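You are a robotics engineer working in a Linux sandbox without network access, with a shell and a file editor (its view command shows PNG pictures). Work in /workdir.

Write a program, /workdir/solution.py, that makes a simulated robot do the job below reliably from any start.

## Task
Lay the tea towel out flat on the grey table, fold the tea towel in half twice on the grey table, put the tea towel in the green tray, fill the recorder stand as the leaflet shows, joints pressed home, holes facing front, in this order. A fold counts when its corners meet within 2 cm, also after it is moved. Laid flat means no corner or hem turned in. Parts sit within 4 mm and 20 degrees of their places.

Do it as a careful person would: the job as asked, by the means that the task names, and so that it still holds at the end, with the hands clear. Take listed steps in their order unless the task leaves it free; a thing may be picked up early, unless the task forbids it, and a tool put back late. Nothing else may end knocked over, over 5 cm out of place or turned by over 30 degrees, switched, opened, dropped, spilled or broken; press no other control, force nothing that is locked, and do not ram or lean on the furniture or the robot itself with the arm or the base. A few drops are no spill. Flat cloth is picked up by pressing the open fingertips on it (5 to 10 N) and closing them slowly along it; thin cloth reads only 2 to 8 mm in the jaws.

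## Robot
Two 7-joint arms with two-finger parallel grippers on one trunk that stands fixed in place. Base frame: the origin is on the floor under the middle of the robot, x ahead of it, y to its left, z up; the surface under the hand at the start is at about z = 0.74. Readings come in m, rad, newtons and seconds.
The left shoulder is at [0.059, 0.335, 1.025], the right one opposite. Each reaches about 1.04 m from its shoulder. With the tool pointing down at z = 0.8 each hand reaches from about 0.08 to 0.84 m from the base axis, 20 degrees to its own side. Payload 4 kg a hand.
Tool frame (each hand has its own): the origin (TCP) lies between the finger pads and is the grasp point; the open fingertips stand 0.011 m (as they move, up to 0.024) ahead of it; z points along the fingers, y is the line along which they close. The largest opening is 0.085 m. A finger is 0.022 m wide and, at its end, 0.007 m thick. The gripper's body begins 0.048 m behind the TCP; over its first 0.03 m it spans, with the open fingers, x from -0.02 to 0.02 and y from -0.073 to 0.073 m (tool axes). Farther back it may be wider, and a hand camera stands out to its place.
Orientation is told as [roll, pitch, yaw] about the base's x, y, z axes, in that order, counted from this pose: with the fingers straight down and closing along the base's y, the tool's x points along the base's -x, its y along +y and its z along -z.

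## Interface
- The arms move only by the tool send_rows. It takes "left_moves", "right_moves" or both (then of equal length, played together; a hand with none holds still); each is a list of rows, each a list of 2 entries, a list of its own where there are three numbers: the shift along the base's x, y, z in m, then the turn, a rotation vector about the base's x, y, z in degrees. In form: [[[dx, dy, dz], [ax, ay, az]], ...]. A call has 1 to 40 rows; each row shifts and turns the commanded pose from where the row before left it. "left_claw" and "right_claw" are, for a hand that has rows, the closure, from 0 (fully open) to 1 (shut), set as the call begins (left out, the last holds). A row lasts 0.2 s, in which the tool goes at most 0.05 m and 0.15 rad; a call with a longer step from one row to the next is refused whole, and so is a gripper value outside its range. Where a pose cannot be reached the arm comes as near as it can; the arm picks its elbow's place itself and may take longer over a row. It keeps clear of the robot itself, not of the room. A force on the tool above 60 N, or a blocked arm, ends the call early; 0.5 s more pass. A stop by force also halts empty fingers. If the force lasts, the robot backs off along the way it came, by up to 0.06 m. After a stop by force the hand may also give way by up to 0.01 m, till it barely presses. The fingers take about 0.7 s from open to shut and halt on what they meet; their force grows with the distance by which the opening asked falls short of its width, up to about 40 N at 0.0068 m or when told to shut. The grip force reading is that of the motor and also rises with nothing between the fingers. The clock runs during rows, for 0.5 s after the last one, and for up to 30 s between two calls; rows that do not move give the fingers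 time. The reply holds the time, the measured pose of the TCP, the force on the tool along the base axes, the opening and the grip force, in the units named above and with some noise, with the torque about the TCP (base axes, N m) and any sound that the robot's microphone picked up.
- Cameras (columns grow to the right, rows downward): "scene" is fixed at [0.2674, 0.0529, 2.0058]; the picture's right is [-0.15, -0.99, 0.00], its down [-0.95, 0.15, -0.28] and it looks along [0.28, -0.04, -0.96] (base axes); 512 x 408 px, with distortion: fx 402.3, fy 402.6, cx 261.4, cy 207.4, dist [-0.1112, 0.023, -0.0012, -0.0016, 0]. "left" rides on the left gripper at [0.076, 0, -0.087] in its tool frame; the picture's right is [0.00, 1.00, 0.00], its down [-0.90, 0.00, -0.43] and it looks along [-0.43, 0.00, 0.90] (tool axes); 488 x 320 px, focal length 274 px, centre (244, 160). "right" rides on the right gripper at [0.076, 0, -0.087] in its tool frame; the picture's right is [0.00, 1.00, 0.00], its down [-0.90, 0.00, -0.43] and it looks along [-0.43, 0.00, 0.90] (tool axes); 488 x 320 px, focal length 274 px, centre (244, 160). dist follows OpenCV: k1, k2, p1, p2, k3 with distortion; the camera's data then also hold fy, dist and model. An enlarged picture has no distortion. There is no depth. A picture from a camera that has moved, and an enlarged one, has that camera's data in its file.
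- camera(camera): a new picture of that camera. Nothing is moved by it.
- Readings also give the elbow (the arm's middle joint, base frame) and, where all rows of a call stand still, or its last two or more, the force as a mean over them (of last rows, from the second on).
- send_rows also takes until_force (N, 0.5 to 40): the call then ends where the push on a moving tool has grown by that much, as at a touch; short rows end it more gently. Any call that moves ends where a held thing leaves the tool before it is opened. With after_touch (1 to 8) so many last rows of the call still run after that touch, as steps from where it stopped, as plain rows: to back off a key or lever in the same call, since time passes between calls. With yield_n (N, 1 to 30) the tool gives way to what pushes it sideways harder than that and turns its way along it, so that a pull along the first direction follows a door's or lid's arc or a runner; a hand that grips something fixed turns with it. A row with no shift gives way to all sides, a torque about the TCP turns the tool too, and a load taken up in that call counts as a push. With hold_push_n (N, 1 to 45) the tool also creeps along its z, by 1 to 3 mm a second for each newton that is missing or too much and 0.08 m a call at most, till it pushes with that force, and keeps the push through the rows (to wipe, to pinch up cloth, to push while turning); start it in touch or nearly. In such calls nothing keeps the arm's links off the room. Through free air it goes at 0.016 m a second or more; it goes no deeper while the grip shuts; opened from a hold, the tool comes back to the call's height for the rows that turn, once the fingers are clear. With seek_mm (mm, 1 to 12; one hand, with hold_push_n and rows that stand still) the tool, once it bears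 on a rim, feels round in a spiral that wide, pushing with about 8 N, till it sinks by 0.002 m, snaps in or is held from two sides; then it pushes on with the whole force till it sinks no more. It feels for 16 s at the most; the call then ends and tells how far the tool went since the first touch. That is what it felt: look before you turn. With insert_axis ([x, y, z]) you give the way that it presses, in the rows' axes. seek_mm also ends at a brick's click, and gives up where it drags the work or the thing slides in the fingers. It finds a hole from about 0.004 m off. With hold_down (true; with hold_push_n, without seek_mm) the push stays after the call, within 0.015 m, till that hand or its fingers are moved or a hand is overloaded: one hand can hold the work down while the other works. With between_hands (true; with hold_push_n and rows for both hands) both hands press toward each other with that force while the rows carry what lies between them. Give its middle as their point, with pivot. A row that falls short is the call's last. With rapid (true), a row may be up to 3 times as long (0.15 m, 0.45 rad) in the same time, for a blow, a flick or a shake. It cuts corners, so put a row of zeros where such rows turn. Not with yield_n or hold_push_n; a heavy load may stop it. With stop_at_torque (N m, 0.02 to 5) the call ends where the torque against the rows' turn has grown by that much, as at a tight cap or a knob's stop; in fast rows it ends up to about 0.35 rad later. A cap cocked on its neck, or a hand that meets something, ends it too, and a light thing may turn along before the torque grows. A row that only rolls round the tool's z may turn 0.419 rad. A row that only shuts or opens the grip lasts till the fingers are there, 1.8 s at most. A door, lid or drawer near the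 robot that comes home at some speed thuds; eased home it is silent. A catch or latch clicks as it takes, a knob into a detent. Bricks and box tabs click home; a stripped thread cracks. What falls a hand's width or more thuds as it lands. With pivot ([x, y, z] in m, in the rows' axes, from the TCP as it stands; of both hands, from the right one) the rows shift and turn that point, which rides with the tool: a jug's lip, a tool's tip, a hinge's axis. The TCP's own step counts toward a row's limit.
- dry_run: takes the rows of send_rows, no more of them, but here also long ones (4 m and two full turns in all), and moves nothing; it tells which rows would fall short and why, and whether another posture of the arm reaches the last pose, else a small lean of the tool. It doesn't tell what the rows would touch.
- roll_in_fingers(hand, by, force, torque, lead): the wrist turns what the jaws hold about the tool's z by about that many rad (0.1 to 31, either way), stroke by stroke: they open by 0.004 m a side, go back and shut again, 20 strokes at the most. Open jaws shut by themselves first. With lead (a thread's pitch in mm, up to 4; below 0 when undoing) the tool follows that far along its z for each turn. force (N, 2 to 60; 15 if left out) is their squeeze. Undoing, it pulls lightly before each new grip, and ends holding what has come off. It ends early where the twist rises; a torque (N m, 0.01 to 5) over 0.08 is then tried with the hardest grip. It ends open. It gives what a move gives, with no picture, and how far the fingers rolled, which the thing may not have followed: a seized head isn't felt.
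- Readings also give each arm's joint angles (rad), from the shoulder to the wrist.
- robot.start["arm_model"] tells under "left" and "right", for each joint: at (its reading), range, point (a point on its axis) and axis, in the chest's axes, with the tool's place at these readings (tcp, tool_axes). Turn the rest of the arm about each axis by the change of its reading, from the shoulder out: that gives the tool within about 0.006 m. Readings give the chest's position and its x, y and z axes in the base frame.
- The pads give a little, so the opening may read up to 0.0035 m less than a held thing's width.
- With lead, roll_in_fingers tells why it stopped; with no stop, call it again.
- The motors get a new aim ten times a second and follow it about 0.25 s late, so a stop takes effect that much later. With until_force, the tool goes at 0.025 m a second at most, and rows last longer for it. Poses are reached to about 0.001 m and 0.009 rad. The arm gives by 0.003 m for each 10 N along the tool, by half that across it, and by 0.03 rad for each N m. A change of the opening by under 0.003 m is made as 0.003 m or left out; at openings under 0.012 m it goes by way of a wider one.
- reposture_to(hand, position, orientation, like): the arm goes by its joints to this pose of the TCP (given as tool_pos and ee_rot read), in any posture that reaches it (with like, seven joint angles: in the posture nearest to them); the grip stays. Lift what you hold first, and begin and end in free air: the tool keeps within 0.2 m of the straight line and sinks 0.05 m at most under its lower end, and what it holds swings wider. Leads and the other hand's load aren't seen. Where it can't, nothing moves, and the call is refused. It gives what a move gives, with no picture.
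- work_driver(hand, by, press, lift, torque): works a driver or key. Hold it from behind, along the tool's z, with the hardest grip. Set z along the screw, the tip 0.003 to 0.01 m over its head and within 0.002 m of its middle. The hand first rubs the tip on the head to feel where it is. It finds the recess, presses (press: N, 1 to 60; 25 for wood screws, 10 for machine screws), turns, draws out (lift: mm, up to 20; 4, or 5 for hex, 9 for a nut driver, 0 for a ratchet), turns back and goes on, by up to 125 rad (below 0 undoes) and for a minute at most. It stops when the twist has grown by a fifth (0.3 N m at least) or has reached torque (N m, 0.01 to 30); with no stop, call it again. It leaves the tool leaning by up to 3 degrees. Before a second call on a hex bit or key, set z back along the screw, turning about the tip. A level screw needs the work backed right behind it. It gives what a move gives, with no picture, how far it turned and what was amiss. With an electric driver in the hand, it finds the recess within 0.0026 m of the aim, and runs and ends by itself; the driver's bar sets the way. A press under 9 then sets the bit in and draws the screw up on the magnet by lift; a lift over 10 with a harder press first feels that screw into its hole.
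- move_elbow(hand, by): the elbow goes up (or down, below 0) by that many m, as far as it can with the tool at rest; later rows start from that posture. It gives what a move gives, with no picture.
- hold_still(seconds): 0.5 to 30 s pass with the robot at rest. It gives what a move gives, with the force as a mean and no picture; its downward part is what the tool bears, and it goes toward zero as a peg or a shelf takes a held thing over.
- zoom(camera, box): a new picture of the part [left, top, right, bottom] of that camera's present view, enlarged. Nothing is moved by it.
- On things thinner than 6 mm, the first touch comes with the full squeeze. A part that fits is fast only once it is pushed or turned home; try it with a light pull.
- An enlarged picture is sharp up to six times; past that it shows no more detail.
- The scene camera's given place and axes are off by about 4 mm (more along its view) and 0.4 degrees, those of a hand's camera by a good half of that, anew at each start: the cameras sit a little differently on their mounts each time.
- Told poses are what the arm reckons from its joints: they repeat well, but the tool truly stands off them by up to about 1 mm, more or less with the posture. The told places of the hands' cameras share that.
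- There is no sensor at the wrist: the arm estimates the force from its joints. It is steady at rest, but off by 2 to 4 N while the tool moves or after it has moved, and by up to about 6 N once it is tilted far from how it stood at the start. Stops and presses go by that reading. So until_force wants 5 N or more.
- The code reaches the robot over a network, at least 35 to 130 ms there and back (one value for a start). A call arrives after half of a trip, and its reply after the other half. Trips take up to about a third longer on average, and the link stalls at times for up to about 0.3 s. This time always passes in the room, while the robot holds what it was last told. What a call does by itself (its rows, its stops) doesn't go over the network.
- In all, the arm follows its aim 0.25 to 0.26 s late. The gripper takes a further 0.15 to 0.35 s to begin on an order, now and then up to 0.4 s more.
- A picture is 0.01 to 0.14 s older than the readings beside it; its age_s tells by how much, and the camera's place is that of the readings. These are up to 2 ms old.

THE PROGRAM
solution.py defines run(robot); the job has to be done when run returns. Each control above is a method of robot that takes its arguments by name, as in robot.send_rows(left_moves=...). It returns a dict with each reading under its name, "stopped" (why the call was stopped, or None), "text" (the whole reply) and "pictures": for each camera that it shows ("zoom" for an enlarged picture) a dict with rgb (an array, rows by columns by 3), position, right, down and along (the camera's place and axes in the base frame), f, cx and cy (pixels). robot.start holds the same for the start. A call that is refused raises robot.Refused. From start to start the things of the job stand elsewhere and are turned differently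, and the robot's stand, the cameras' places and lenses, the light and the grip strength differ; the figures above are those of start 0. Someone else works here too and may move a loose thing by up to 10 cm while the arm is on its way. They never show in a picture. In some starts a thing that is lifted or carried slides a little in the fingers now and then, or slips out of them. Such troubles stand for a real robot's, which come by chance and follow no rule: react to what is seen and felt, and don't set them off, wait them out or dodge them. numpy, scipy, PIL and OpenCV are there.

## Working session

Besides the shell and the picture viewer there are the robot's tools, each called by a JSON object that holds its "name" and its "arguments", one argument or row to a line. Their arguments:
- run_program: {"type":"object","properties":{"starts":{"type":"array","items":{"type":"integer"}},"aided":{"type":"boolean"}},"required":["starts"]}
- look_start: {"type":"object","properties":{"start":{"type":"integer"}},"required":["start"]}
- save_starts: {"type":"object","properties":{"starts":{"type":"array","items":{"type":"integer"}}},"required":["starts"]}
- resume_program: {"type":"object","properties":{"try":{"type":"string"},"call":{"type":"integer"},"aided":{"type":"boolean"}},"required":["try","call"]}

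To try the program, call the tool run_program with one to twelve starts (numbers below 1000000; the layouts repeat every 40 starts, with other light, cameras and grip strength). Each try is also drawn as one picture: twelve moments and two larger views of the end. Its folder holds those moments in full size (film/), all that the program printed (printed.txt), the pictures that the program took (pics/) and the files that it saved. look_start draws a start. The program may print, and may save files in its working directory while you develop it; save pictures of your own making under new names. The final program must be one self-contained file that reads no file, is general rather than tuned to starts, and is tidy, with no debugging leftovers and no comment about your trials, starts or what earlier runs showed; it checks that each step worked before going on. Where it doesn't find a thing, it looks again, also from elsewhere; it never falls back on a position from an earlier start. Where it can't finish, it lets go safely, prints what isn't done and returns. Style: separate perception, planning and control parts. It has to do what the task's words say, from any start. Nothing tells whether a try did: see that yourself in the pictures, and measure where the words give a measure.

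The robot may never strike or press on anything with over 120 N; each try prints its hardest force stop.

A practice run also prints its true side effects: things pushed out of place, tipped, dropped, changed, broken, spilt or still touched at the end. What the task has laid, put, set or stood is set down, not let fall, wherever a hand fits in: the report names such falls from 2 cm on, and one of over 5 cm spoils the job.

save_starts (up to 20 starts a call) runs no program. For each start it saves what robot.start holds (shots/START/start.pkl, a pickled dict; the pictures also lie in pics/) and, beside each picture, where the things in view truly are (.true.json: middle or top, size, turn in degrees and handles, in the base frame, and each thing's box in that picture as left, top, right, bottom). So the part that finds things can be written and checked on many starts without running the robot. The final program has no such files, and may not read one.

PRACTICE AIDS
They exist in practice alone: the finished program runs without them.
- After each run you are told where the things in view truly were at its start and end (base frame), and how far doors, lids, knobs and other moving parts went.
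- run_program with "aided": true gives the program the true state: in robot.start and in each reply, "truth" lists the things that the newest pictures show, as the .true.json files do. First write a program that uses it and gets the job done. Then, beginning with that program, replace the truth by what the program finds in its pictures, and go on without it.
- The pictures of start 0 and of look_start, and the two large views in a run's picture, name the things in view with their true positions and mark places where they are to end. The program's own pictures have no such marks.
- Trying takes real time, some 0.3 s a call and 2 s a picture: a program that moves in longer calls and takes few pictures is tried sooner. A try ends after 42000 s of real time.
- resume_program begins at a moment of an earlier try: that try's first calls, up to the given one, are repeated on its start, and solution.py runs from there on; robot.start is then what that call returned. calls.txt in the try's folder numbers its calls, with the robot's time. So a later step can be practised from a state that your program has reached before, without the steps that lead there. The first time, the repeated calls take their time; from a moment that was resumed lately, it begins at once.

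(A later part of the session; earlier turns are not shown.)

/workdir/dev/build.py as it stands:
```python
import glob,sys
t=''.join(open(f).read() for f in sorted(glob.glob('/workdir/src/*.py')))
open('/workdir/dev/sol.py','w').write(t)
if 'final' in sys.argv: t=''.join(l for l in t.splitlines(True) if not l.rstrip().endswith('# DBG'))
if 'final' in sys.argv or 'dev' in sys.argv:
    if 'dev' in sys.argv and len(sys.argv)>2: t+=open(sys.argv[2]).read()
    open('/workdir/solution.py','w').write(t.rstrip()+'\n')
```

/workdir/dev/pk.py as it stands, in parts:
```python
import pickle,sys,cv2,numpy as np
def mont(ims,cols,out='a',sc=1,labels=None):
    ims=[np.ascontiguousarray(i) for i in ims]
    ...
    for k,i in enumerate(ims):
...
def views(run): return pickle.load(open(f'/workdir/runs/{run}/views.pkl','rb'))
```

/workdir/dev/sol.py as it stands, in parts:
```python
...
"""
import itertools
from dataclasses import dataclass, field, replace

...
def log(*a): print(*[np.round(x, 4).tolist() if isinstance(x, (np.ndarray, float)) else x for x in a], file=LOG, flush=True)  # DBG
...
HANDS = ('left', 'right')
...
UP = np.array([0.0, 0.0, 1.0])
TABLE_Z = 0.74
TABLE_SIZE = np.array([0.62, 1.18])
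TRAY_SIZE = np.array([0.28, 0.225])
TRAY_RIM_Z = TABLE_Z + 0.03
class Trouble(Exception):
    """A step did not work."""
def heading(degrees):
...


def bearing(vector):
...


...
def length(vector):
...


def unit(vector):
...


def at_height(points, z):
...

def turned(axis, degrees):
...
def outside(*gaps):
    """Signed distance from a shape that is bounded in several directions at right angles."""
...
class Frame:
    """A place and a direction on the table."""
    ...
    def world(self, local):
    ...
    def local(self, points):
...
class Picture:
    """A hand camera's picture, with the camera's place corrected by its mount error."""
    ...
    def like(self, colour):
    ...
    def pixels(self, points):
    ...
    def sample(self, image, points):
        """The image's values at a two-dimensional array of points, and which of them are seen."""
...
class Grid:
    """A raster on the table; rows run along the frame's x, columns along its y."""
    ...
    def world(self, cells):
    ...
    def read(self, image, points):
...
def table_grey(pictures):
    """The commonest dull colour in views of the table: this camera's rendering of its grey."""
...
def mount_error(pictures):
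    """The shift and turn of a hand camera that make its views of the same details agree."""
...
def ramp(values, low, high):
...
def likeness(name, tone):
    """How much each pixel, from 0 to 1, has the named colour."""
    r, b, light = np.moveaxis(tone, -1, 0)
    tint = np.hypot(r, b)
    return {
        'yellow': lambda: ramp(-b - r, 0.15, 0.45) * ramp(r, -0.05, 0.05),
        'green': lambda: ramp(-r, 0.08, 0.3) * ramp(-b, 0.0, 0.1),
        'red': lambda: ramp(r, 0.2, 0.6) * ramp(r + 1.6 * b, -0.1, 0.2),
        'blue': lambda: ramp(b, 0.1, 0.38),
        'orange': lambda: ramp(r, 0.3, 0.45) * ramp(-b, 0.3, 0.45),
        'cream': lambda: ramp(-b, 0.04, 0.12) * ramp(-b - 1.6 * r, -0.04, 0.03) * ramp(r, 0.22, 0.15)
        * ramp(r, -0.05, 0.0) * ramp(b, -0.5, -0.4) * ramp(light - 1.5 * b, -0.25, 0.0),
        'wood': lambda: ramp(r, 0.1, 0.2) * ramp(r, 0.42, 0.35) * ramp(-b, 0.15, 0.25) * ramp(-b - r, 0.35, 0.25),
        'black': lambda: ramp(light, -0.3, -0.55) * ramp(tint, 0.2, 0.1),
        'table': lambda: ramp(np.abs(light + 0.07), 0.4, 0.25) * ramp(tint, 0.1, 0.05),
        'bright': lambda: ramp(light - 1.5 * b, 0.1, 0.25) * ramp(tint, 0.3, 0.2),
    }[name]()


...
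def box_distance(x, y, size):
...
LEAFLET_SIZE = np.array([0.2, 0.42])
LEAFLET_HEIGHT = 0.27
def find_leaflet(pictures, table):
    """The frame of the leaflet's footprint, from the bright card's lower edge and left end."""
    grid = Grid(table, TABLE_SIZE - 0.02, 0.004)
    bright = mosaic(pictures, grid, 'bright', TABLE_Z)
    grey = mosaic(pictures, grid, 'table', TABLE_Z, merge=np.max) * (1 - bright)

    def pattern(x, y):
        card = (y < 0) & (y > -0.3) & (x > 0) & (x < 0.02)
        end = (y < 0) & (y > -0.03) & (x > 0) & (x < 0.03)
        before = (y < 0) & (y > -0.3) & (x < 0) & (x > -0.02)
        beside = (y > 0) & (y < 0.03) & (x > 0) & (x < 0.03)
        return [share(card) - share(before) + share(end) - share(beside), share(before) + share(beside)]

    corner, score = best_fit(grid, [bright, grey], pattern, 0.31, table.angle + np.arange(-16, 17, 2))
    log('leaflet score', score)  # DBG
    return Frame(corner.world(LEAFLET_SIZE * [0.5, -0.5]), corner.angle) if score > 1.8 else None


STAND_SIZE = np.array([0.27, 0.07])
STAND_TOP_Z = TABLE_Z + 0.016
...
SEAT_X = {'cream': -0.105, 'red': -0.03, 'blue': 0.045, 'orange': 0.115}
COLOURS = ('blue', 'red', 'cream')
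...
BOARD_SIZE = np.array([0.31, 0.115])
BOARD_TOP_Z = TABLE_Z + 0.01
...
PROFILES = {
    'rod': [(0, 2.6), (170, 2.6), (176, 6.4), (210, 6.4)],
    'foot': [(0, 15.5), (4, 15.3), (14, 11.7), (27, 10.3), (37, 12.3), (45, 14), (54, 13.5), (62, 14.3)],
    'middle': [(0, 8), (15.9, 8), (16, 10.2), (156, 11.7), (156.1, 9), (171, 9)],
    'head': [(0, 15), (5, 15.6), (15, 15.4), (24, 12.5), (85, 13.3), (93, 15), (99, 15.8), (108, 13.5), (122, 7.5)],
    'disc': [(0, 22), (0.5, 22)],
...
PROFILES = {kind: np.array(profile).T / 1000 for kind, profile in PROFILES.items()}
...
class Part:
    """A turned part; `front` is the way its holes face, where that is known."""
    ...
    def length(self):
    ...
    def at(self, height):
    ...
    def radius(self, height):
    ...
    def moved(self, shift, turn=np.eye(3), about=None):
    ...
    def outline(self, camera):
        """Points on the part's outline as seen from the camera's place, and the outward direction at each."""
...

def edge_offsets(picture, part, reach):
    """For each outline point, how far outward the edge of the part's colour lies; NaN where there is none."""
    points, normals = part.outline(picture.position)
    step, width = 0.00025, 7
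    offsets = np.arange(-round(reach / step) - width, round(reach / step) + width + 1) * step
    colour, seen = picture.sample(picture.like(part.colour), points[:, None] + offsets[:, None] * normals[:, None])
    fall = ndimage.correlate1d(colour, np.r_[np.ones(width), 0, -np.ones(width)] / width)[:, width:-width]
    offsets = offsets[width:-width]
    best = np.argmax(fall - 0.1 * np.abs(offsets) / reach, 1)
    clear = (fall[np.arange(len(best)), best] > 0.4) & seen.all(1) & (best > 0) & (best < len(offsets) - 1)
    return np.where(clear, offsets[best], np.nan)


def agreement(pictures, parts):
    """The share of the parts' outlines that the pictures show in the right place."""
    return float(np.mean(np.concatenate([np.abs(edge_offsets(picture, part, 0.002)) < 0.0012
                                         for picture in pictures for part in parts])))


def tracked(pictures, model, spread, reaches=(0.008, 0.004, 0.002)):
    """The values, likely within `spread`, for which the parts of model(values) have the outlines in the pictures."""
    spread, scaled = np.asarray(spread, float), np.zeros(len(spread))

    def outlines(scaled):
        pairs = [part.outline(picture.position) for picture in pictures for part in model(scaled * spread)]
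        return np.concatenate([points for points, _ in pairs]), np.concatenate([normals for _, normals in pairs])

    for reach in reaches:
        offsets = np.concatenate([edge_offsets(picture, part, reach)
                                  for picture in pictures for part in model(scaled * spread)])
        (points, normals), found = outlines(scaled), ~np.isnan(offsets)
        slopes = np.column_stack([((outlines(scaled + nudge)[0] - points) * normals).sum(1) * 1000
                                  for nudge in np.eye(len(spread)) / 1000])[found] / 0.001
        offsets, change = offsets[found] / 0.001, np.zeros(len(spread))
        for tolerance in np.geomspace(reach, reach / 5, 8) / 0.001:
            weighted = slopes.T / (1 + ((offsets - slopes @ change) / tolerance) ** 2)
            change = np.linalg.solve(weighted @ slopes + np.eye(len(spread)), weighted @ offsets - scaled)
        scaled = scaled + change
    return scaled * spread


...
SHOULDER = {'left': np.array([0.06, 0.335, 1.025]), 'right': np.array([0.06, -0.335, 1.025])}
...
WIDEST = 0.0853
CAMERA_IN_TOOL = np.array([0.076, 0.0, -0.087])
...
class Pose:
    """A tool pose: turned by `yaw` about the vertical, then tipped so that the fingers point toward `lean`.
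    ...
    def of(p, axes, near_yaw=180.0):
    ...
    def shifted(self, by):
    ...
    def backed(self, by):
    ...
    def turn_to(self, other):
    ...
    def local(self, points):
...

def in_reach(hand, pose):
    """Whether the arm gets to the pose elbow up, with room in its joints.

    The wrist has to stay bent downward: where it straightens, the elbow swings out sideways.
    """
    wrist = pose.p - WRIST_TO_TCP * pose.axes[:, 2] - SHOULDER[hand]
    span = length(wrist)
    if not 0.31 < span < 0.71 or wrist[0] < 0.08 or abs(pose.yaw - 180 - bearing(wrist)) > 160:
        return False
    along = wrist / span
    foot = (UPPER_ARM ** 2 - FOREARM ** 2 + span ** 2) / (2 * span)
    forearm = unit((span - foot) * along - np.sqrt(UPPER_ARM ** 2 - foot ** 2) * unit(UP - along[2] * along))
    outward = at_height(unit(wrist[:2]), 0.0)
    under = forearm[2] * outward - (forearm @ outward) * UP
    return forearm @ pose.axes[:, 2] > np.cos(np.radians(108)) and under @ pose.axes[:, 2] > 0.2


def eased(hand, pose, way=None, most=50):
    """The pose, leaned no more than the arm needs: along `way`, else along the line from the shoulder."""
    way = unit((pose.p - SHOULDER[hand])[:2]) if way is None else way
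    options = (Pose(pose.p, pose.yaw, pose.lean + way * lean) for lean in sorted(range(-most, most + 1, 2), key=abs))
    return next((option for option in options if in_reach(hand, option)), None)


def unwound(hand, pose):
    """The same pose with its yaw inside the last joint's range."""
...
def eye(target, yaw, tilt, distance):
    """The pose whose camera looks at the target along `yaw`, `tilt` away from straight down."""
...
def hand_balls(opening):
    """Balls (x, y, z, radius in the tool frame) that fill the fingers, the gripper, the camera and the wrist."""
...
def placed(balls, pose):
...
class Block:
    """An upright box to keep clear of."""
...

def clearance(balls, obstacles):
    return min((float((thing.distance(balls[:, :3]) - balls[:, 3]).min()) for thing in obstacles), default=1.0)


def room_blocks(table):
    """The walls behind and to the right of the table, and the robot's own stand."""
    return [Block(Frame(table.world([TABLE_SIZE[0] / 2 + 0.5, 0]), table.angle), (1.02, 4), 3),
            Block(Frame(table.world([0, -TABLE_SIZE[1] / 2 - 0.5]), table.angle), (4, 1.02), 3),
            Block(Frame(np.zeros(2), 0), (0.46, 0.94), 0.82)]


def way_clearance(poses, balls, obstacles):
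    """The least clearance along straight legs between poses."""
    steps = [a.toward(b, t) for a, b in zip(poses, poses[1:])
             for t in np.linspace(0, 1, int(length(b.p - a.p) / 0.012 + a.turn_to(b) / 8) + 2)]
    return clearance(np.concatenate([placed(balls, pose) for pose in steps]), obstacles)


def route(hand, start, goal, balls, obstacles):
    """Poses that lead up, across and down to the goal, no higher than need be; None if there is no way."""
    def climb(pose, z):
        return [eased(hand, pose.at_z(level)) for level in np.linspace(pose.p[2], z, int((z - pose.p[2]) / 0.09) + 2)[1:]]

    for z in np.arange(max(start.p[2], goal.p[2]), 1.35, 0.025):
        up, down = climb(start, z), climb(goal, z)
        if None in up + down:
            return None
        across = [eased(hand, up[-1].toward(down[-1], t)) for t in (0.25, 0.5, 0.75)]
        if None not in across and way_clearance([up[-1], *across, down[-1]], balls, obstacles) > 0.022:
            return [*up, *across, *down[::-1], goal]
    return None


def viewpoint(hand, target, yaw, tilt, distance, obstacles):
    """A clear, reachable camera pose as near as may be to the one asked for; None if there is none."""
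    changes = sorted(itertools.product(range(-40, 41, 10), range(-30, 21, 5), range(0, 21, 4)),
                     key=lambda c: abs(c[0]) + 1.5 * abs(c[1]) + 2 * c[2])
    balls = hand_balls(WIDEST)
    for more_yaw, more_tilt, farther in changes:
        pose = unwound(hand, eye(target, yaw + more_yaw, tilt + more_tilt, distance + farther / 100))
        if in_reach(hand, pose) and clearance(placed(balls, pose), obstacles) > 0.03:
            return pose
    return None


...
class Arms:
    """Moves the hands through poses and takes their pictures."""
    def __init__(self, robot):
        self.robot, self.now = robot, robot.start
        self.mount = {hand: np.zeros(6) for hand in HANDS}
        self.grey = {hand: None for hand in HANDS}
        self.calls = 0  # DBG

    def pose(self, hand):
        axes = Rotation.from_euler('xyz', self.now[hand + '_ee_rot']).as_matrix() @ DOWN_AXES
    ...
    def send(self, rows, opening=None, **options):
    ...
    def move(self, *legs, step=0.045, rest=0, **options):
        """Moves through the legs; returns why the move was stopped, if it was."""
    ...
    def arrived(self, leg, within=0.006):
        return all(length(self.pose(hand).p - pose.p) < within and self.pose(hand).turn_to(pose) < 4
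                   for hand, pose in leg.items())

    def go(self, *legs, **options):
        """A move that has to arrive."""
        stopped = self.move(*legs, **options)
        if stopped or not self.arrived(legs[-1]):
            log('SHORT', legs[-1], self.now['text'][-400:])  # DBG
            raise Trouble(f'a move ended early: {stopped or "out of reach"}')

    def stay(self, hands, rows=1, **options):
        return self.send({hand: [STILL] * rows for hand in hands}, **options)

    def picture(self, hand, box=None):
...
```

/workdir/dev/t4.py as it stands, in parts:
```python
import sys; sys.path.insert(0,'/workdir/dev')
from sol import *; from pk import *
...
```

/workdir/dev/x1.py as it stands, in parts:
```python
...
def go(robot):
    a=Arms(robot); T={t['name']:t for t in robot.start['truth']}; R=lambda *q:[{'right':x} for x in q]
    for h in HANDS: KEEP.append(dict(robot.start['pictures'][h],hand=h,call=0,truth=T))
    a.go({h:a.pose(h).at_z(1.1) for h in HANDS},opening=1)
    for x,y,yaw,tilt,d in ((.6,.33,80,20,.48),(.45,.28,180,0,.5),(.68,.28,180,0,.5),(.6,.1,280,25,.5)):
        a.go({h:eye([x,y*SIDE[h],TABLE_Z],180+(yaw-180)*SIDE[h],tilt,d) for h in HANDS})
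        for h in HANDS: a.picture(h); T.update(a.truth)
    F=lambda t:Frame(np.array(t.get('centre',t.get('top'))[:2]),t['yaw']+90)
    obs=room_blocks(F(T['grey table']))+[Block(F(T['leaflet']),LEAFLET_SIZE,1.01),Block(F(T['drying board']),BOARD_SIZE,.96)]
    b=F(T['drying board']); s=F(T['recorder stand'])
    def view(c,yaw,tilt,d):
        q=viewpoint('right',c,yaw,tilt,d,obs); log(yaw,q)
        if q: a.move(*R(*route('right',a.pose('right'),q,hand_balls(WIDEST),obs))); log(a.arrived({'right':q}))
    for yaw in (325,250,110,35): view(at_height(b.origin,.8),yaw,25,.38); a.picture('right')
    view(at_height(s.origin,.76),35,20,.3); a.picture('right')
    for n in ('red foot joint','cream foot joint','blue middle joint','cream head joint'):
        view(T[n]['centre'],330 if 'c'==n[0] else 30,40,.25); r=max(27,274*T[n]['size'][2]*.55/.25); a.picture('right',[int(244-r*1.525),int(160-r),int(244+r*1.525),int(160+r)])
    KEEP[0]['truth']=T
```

```bash
cd /workdir
cat > dev/ed.py <<'E'
def sub(f,a,b,n=1):
    import glob
    f=glob.glob('/workdir/src/'+f+'*')[0]; t=open(f).read(); assert t.count(a)>=1 and (n==0 or t.count(a)==n),(f,t.count(a),a[:60]); open(f,'w').write(t.replace(a,b))
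def between(f,a,b,new):
    import glob
    f=glob.glob('/workdir/src/'+f+'*')[0]; t=open(f).read(); i=t.index(a); j=t.index(b,i+1) if b else len(t); open(f,'w').write(t[:i]+new+t[j:])
E
python - <<'E'
import sys; sys.path.insert(0,'/workdir/dev')
from ed import *
sub('00','[0.62, 1.18]','[0.64, 1.2]')
between('20',"        'red': lambda","        'wood'","""        'red': lambda: ramp(r, 0.25, 0.7) * ramp(r + 1.3 * b, -0.05, 0.2),
        'blue': lambda: ramp(b - r, 0.05, 0.5) * ramp(b, 0.05, 0.15),
        'orange': lambda: ramp(r, 0.3, 0.42) * ramp(-r - 1.3 * b, -0.12, 0.0),
        'cream': lambda: ramp(0.1 * light - b, 0.1, 0.16) * ramp(b, -0.39, -0.28) * ramp(r, 0.25, 0.17)
        * ramp(r, -0.04, 0.01) * ramp(light - 2 * b, -0.2, 0.05),
""")
sub('20',"""    grid = Grid(table, TABLE_SIZE - 0.02, 0.004)
""","""    grid = Grid(Frame(table.world([TABLE_SIZE[0] / 5, 0]), table.angle), TABLE_SIZE * [0.55, 0.97], 0.004)
""")
sub('20',"The frame of the leaflet's footprint, from the bright card's lower edge and left end.","The frame of the leaflet at the back of the table, from the bright card's lower edge and left end.")
between('40','def edge_offsets','def tracked','''def edge_offsets(picture, part, reach):
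    """For each outline point, how far outward the part's edge lies: NaN if there is none, infinite if out of view."""
    points, normals = part.outline(picture.position)
    step, width = max(0.0002, length(part.middle - picture.position) / picture.f / 3), 8
    count = int(reach / step) + 1
    offsets = np.arange(-count - width, count + width + 1) * step
    lines = points[:, None] + offsets[:, None] * normals[:, None]
    colour, seen = picture.sample(picture.like(part.colour), lines)
    fall = ndimage.correlate1d(colour, np.r_[np.ones(width), 0, -np.ones(width)] / width)[:, width:-width]
    change = ndimage.gaussian_filter1d(picture.sample(picture.rgb, lines)[0], 2, axis=1, order=1)[:, width:-width]
    offsets = offsets[width:-width]
    best = np.argmax(fall * np.sqrt(np.linalg.norm(change, axis=-1)) * (1 - 0.15 * np.abs(offsets) / reach), 1)
    clear = (fall[np.arange(len(best)), best] > 0.3) & (best > 0) & (best < len(offsets) - 1)
    return np.where(seen.all(1), np.where(clear, offsets[best], np.nan), np.inf)


def agreement(pictures, parts):
    """The share of the parts' outlines, as far as they are in view, that the pictures show in the right place."""
    offsets = np.concatenate([edge_offsets(picture, part, 0.002) for picture in pictures for part in parts])
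    return float((np.abs(offsets) < 0.0012).sum() / max((~np.isinf(offsets)).sum(), len(offsets) / 3))


''')
sub('40','~np.isnan(offsets)','np.isfinite(offsets)')
sub('50','def in_reach(hand, pose):','def in_reach(hand, pose, twist=158):')
sub('50','bearing(wrist)) > 160','bearing(wrist)) > twist')
sub('50','if in_reach(hand, option)), None)','if in_reach(hand, option, twist=np.inf)), None)')
sub('50','def clearance(','''class Tent(Block):
    """A folded card that stands on its two long edges."""

    def distance(self, points):
        x, y = np.abs(self.frame.local(points)).T
        slope = unit([self.top - TABLE_Z, self.size[0] / 2])
        return outside(x * slope[0] + (points[:, 2] - self.top) * slope[1] - 0.01, y - self.size[1] / 2 - 0.01,
                       points[:, 2] - self.top)


def clearance(''')
between('50','def room_blocks','def way_clearance','''def room_blocks(table):
    """The walls behind and to the right of the table, and the robot's own stand."""
    return [Block(Frame(table.world([TABLE_SIZE[0] / 2 + 0.5, 0]), table.angle), (1, 4), 3),
            Block(Frame(table.world([0, -TABLE_SIZE[1] / 2 - 0.5]), table.angle), (4, 1), 3),
            Block(Frame(np.zeros(2), 0), (0.44, 0.94), 0.81)]


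class Chain:
    """An arm's joints, for foreseeing where its elbow goes."""

    def __init__(self, model, chest):
        self.zero, self.axes = np.array(model['at']), np.array(model['axis'], float)
        self.points = np.vstack([model['point'], model['tcp']]) + chest

    def joints(self, angles):
        points, axes = self.points.copy(), self.axes.copy()
        for i, angle in enumerate(np.degrees(angles - self.zero)):
            turn = turned(axes[i], angle)
            points[i + 1:] = points[i] + (points[i + 1:] - points[i]) @ turn.T
            axes[i + 1:] = axes[i + 1:] @ turn.T
        return points, axes

    def safe_rows(self, angles, rows, walls):
        """How many of the rows can run before the elbow has swung too far aside or toward a wall."""
        angles = np.array(angles, float)
        for count, (shift, turn) in enumerate(rows):
            for _ in range(2):
                points, axes = self.joints(angles)
                jacobian = np.vstack([np.cross(axes, points[7] - points[:7]).T, axes.T])
                angles += np.linalg.pinv(jacobian, 0.01) @ np.r_[shift, np.radians(turn)] / 2
            shoulder, elbow, wrist = self.joints(angles)[0][[1, 3, 5]]
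            aside = unit(np.cross(UP, wrist - shoulder))
            swing = (elbow - shoulder) @ aside
            room, best = (clearance(np.array([[*place, 0]]), walls) for place in (elbow, elbow - swing * aside))
            if abs(swing) > 0.16 or room < min(0.11, best - 0.02):
                return count
        return len(rows)


''')
between('50','def viewpoint',None,'''def viewpoint(hand, target, yaw, tilt, distance, obstacles, screens=()):
    """A clear, reachable camera pose near the one asked for, with no screen before the target; None if there is none."""
    changes = sorted(itertools.product(range(-40, 41, 10), range(-30, 21, 5), range(0, 21, 4)),
                     key=lambda c: abs(c[0]) + 2 * abs(c[1]) + 2 * c[2])
    balls = hand_balls(WIDEST)
    for more_yaw, more_tilt, farther in changes:
        pose = unwound(hand, eye(target, yaw + more_yaw, tilt + more_tilt, distance + farther / 100))
        sight = np.column_stack([np.linspace(target, pose.world(CAMERA_IN_TOOL), 30)[2:], np.full(28, 0.012)])
        if in_reach(hand, pose) and clearance(placed(balls, pose), obstacles) > 0.03 and clearance(sight, screens) > 0:
            return pose
    return None

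''')
sub('70',"""        self.grey = {hand: None for hand in HANDS}
""","""        self.grey = {hand: None for hand in HANDS}
        self.chains = {hand: Chain(robot.start['arm_model'][hand], robot.start['chest position']) for hand in HANDS}
        self.walls = room_blocks(Frame(np.array([1.0, 0.12]), 0))
""")
between('70','    def go(self','    def stay','''    def go(self, *legs, step=0.045, **options):
        """A move through free air that has to arrive; an elbow that swings aside is raised on the way."""
        rows, raised = self.rows(legs, step), False
        while any(rows.values()):
            safe = {hand: self.chains[hand].safe_rows(self.now[hand + '_joint angles'], own, self.walls)
                    for hand, own in rows.items()}
            hand = min(safe, key=safe.get)
            count = max(safe[hand], raised)
            if count and self.send({hand: own[:count] for hand, own in rows.items()}, **options):
                raise Trouble(self.now['stopped'])
            rows = {hand: own[count:] for hand, own in rows.items()}
            if rows[hand]:
                self.raise_elbow(hand)
                raised = True
        if not self.arrived(legs[-1]):
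            if not self.arrived(legs[-1], 0.03) or self.move(legs[-1], step=step) or not self.arrived(legs[-1]):
                log('SHORT', legs[-1], self.now['text'][-200:])  # DBG
                raise Trouble('a hand did not get where it was sent')

    def raise_elbow(self, hand):
        with contextlib.suppress(self.robot.Refused):
            self.now = self.robot.move_elbow(hand=hand, by=0.2)
        self.calls += 1; log('   elbow', hand, self.now[hand + '_elbow'])  # DBG

''')
sub('70',"self.pose(hand).turn_to(pose) < 4","self.pose(hand).turn_to(pose) < 600 * within")
sub('00','import itertools\n','import contextlib\nimport itertools\n')
E
cat > src/55_scene.py <<'E'

SEAT_Z = {'rod': STAND_TOP_Z, 'foot': STAND_TOP_Z, 'middle': STAND_TOP_Z + 0.046, 'head': STAND_TOP_Z + 0.202}
LEAFLET_ORDER = [('rod', 'orange')] + [(kind, colour) for kind in ('foot', 'middle', 'head') for colour in COLOURS]


@dataclass
class Scene:
    """What is known of the things on the table."""
    table: Frame
    tray: Frame
    leaflet: Frame
    stand: Frame
    board: Frame
    loose: dict = field(default_factory=dict)
    fitted: list = field(default_factory=list)
    heap: Block = None

    def seat(self, kind, colour):
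        """The part as it sits in the stand."""
        return Part(kind, colour, at_height(self.stand.world([SEAT_X[colour], 0]), SEAT_Z[kind]),
                    front=None if kind == 'rod' else at_height(-heading(self.stand.angle), 0.0))

    def support(self, place):
        """The height of the table, or of the board or stand that lies on it there."""
        for frame, size, top in ((self.board, BOARD_SIZE, BOARD_TOP_Z), (self.stand, STAND_SIZE, STAND_TOP_Z)):
            if box_distance(*frame.local(place), size) < 0:
                return top
        return TABLE_Z

    def parts(self, but=None):
        return [part for key, part in {**self.loose, **{key: self.seat(*key) for key in self.fitted}}.items() if key != but]

    def obstacles(self, but=None):
        """All that a hand has to keep clear of, save the table top and the thing named."""
        things = room_blocks(self.table) + self.parts(but) + [
            Tent(self.leaflet, LEAFLET_SIZE, TABLE_Z + LEAFLET_HEIGHT), Block(self.stand, STAND_SIZE, STAND_TOP_Z),
            Block(self.board, BOARD_SIZE, BOARD_TOP_Z if self.loose or self.fitted else BOARD_TOP_Z + 0.21)]
        things += [Part('peg', 'black', at_height(self.stand.world([x, 0]), STAND_TOP_Z + 0.006)) for x in SEAT_X.values()]
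        things += [Part('peg', 'wood', at_height(self.board.world([x, y]), BOARD_TOP_Z))
                   for x in np.arange(-2, 3) * 0.064 for y in (-0.034, 0.034)]
        things += [Block(self.tray, TRAY_SIZE, TRAY_RIM_Z)] if but != 'tray' else []
        return things + ([self.heap] if self.heap and but != 'towel' else [])

E
cat > src/65_grasps.py <<'E'

GRIP_HEIGHT = {'rod': 0.195, 'foot': 0.052, 'middle': 0.137, 'head': 0.098}
LYING_GRIP_HEIGHT = {'rod': 0.192, 'foot': 0.05, 'middle': 0.11, 'head': 0.062}
FIT_DEPTH = {'rod': 0.024, 'foot': 0.034, 'middle': 0.016, 'head': 0.016}
TIP_AHEAD = 0.024


@dataclass
class Transfer:
    """The hand's poses for taking a part and for setting it on its target."""
    take: Pose
    put: Pose
    opening: float
    target: Part
    room: float


def carried(part, start, end):
    """Where a held part is once the hand has gone from one pose to another."""
    return part.moved(end.p - start.p, end.axes @ start.axes.T, start.p)


def bringing(pose, part, target, near_yaw=180.0):
    """The pose in which a hand that holds the part in `pose` has it on the target."""
    if part.front is None or target.front is None:
        turn = Rotation.align_vectors([target.axis], [part.axis])[0].as_matrix()
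    else:
        turn = target.axes @ part.axes.T
    return Pose.of(target.base + turn @ (pose.p - part.base), turn @ pose.axes, near_yaw)


def loaded_balls(pose, part):
    """The hand's balls with those of the part that it holds."""
    heights = np.linspace(0.005, part.length - 0.005, 14)
    return np.vstack([hand_balls(0.03), np.column_stack([pose.local(part.at(heights)), part.radius(heights)])])


def grasp_poses(part):
    """Poses whose jaws close across the part, each with its angle from the part's axis."""
    if part.upright:
        yaws, leans, height = range(0, 360, 10), (0, -6, 6, -12, 12, -20, 20, -30, 30, -42, 42), GRIP_HEIGHT[part.kind]
    else:
        part = replace(part, front=None)
        yaws, leans, height = (-20, -10, 0, 10, 20, 160, 170, 180, 190, 200), range(-90, 91, 10), LYING_GRIP_HEIGHT[part.kind]
    for yaw, lean in itertools.product(yaws, leans):
        axes = part.axes @ Pose(np.zeros(3), yaw, heading(yaw) * lean).axes
        depth = 0.019
        if not part.upright:
            corner = 0.011 * abs(axes[2, 0]) + (part.radius(height) + 0.015) * abs(axes[2, 1])
            depth = (PROFILES[part.kind][1].max() - 0.002 - corner) / max(-axes[2, 2], 1e-6)
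        if depth > 0.001 and axes[2, 2] < -0.6:
            yield unwound('right', Pose.of(part.at(height), axes).backed(TIP_AHEAD - min(depth, 0.019))), abs(lean)


def hover_pose(transfer):
    """Above the target and a little aside, so that the camera sees both it and the part in the hand."""
    put = transfer.put
    return put.shifted(UP * (FIT_DEPTH[transfer.target.kind] + 0.04)).shifted(-0.022 * unit(put.axes[:2, 0]))


def plan_transfer(scene, part, targets, yaw_now):
    """The roomiest and most upright way to bring the part onto one of the targets; None if there is none."""
    opening = 2 * PROFILES[part.kind][1].max() + 0.014
    balls, obstacles = hand_balls(opening), scene.obstacles(but=(part.kind, part.colour))
    near = lambda place: [thing for thing in obstacles if thing.distance(place[None])[0] < 0.3]

    def room(poses, things):
        if not all(in_reach('right', pose) for pose in (poses[0], poses[-1])):
            return -1.0
        return clearance(np.concatenate([placed(balls, pose) for pose in poses]), things)

    best, around = (-np.inf, None), near(part.middle)
    for take, lean in grasp_poses(part):
        cost = 0.0002 * lean + 0.00001 * abs(take.yaw - yaw_now)
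        if 0.014 - cost <= best[0] or clearance(placed(balls, take), [part]) < 0.002:
            continue
        at_take = min(room([take.shifted(UP * rise) for rise in (0, 0.02, 0.04, 0.06)], around), 0.014)
        if at_take < 0.002 or at_take - cost <= best[0]:
            continue
        for target in targets:
            first = bringing(take, part, target)
            for spin in range(0, 360, 20) if part.front is None or target.front is None else (0,):
                turn = turned(UP, spin)
                put = unwound('right', Pose.of(target.base + turn @ (first.p - target.base), turn @ first.axes))
                transfer = Transfer(take, put, opening, target, at_take)
                poses = [put.shifted(-0.005 * UP), put.shifted(0.02 * UP), hover_pose(transfer)]
                transfer.room = min(at_take, room(poses, near(target.middle)))
                mark = transfer.room - cost - 0.00001 * abs(put.yaw - take.yaw)
                if transfer.room >= 0.002 and mark > best[0]:
                    best = (mark, transfer)
    return best[1]


def free_spots(scene, part):
    """The part stood on open places of the table, where it can be taken anew."""
    places = Grid(scene.table, TABLE_SIZE - 0.16, 0.04).points.reshape(-1, 2)
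    places = places[np.abs(np.linalg.norm(places - SHOULDER['right'][:2], axis=1) - 0.5) < 0.12]
    room = np.min([thing.distance(at_height(places, TABLE_Z + 0.01)) for thing in scene.obstacles((part.kind, part.colour))], 0)
    order = np.argsort(0.2 * np.linalg.norm(places - SHOULDER['right'][:2], axis=1) - np.minimum(room, 0.11))
    return [Part(part.kind, part.colour, at_height(places[i], TABLE_Z)) for i in order[:3] if room[i] > 0.04]

E
python dev/build.py; python dev/t4.py 028_start35 029_start62 029_start79 | sed -e 's/np.float64//g'
```

```text
== 028_start35
mount [-0.4397, 1.8529, 0.5565, -0.2248, -0.1413, 0.2434] 140 92 345
mount [-2.108, -0.8506, -4.0868, 0.1322, -0.0787, 0.1301] 398 175 1672
2.59 1.48 1.37 table ([0.1, 3.6], (0.0)) tray ([1.0, 1.0], (0.0)) leaflet ([25.9, 2.2], 4.0) stand ([-0.2, -0.1], (-0.1)) board ([-2.0, 1.6], 1.0) 1.0
   orange rod ([0.4, -0.0, -1.5], (3.5)) 4 [0.62 0.48] 
   blue foot ([-0.4, 0.7, -1.1], (1.7)) 0 [0.72 0.62 0.2  0.19] 
   red foot ([0.1, -0.2, -0.6], (0.6)) 0 [0.74 0.59 0.53 0.48] holes [  0.79 -62.  ] -1 off -59
   cream foot ([0.1, 1.0, -0.4], (2.4)) 0 [0.47 0.32 0.25 0.23] holes [  0. -62.] False off -93
   blue middle ([-0.3, -0.3, -2.5], (0.5)) 0 [0.57 0.48 0.28 0.25] holes [  0.68 -58.  ] 2 off -59
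   red middle ([0.0, 0.3, -1.8], (0.5)) 0 [0.78 0.57 0.24 0.21] 
   cream middle ([-0.4, 0.2, -1.1], (0.2)) 0 [0.67 0.55 0.2  0.17] 
   blue head ([0.1, -0.0, 0.7], (0.2)) 0 [0.62 0.43 0.41 0.26] 
   red head ([0.0, 0.6, 0.2], (0.5)) 0 [0.81 0.6  0.44 0.21] 
   cream head ([-0.4, -0.2, -0.4], (0.3)) 0 [0.54 0.26 0.26 0.23] holes [0.91 2.  ] 1 off 1
times 2 5 3
== 029_start62
mount [3.7099, 2.8223, -4.2619, -0.2159, 0.6158, 0.0519] 242 125 390
mount [-1.6611, 3.0086, 2.1909, 0.0453, 0.1964, 0.0754] 801 149 2235
3.09 1.09 1.38 table ([1.1, 7.7], (0.0)) tray ([0.4, -1.0], (0.4)) leaflet ([5.7, 10.8], 0.0) stand ([0.6, 0.7], (0.4)) board ([0.0, -0.9], -0.5) 1.0
   orange rod ([0.2, 0.1, -0.8], (4.3)) 4 [0.68 0.5 ] 
   blue foot ([-0.7, -0.2, 0.8], (2.3)) 0 [0.69 0.55 0.37 0.31] 
   red foot ([0.7, -0.5, 0.3], (1.0)) 0 [0.82 0.62 0.56 0.46] holes [  0.64 -32.  ] 1 off -34
   cream foot ([1.2, 1.3, 1.1], (5.9)) 0 [0.4  0.39 0.38 0.29] holes [  0. -58.] False off 176
   blue middle ([1.1, -0.1, -0.1], (1.1)) 0 [0.65 0.53 0.26 0.23] holes [  0.32 -32.  ] 3 off -35
   red middle ([0.8, 0.2, -0.7], (0.7)) 0 [0.78 0.64 0.25 0.24] 
   cream middle ([0.5, 0.9, 0.9], (0.2)) 0 [0.56 0.44 0.21 0.2 ] 
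   blue head ([0.4, -0.1, 0.3], (92.1)) 93 [0.83 0.47 0.45 0.28] 
   red head ([1.0, 0.2, 1.4], (0.6)) 0 [0.77 0.58 0.52 0.32] 
   cream head ([0.6, 0.7, 1.7], (0.9)) 0 [0.58 0.33 0.29 0.24] holes [ 0.82 28.  ] 3 off 26
times 2 5 3
== 029_start79
mount [-0.0131, -0.8182, 0.0401, 0.0473, 0.0046, 0.1912] 305 287 566
mount [1.7555, -0.3239, -5.6203, -0.1585, -0.0677, 0.0476] 1191 279 2773
2.97 1.28 1.43 table ([-1.4, 3.9], (0.5)) tray ([1.3, 0.1], (-0.3)) leaflet ([2.9, 13.9], 0.5) stand ([-0.3, 0.6], (0.1)) board ([-0.5, 1.2], 0.5) 0.94
   orange rod ([-0.2, -0.0, -1.0], (4.1)) 4 [0.59 0.41] 
   blue foot ([-1.3, 0.8, 0.3], (1.8)) 0 [0.68 0.58 0.19 0.18] 
   red foot ([-1.1, 0.5, -0.1], (1.1)) 0 [0.76 0.58 0.52 0.52] holes [  0.75 -28.  ] 1 off -29
   cream foot None 0 [0.22 0.22 0.2  0.19] 
   blue middle ([-0.1, -0.3, -0.5], (0.8)) 0 [0.6  0.51 0.23 0.22] holes [  0.53 -26.  ] 2 off -29
   red middle ([-0.6, 0.2, -1.1], (0.4)) 0 [0.67 0.56 0.28 0.26] 
   cream middle ([-0.9, 0.4, 0.1], (0.1)) 0 [0.74 0.62 0.24 0.22] 
   blue head ([-0.4, 0.5, 1.8], (0.6)) 0 [0.53 0.46 0.35 0.25] 
   red head ([-0.1, -0.2, 0.6], (86.6)) 88 [0.84 0.51 0.49 0.25] 
   cream head ([-0.9, 0.4, 1.5], (0.7)) 0 [0.67 0.43 0.3  0.27] holes [ 0.89 34.  ] 2 off 32
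times 2 5 3
(960, 1464, 3)
```

```bash
cd /workdir && cat > /tmp/c.py <<'E'
import sys; sys.path.insert(0,'/workdir/dev')
from t4 import *
sol.log=lambda *a:0; ims=[]
for r in ('029_start79','029_start62'):
    S=views(r); T=S[0]['truth']; h='right'; g=table_grey([Picture(p) for p in S[:10] if p['hand']==h]); m=mount_error([Picture(p) for p in S[:14] if p['hand']==h])
    p=Part('foot','cream',at_height(T['cream foot joint']['centre'],.75))
    for i in (10,11,12,16):
        P=Picture(S[i],m,g); u,v=P.pixels(p.middle); k=int(.035*P.f/length(p.middle-P.position)); sc=90/k
        for im in (P.rgb,np.dstack([P.like('cream')*255]*3).astype('u1')):
            M=np.array([[sc,0,90-u*sc],[0,sc,90-v*sc]]); o=cv2.warpAffine(im,M,(180,180))
            for x,e in zip(P.pixels(p.outline(P.position)[0]),edge_offsets(P,p,.002)): cv2.circle(o,tuple((M@[*x,1]).round().astype(int).tolist()),1,(0,255,0) if abs(e)<.0012 else (255,0,255),-1)
            ims.append(o)
mont(ims,8)
E
python /tmp/c.py
```

```text
(360, 1440, 3)
```

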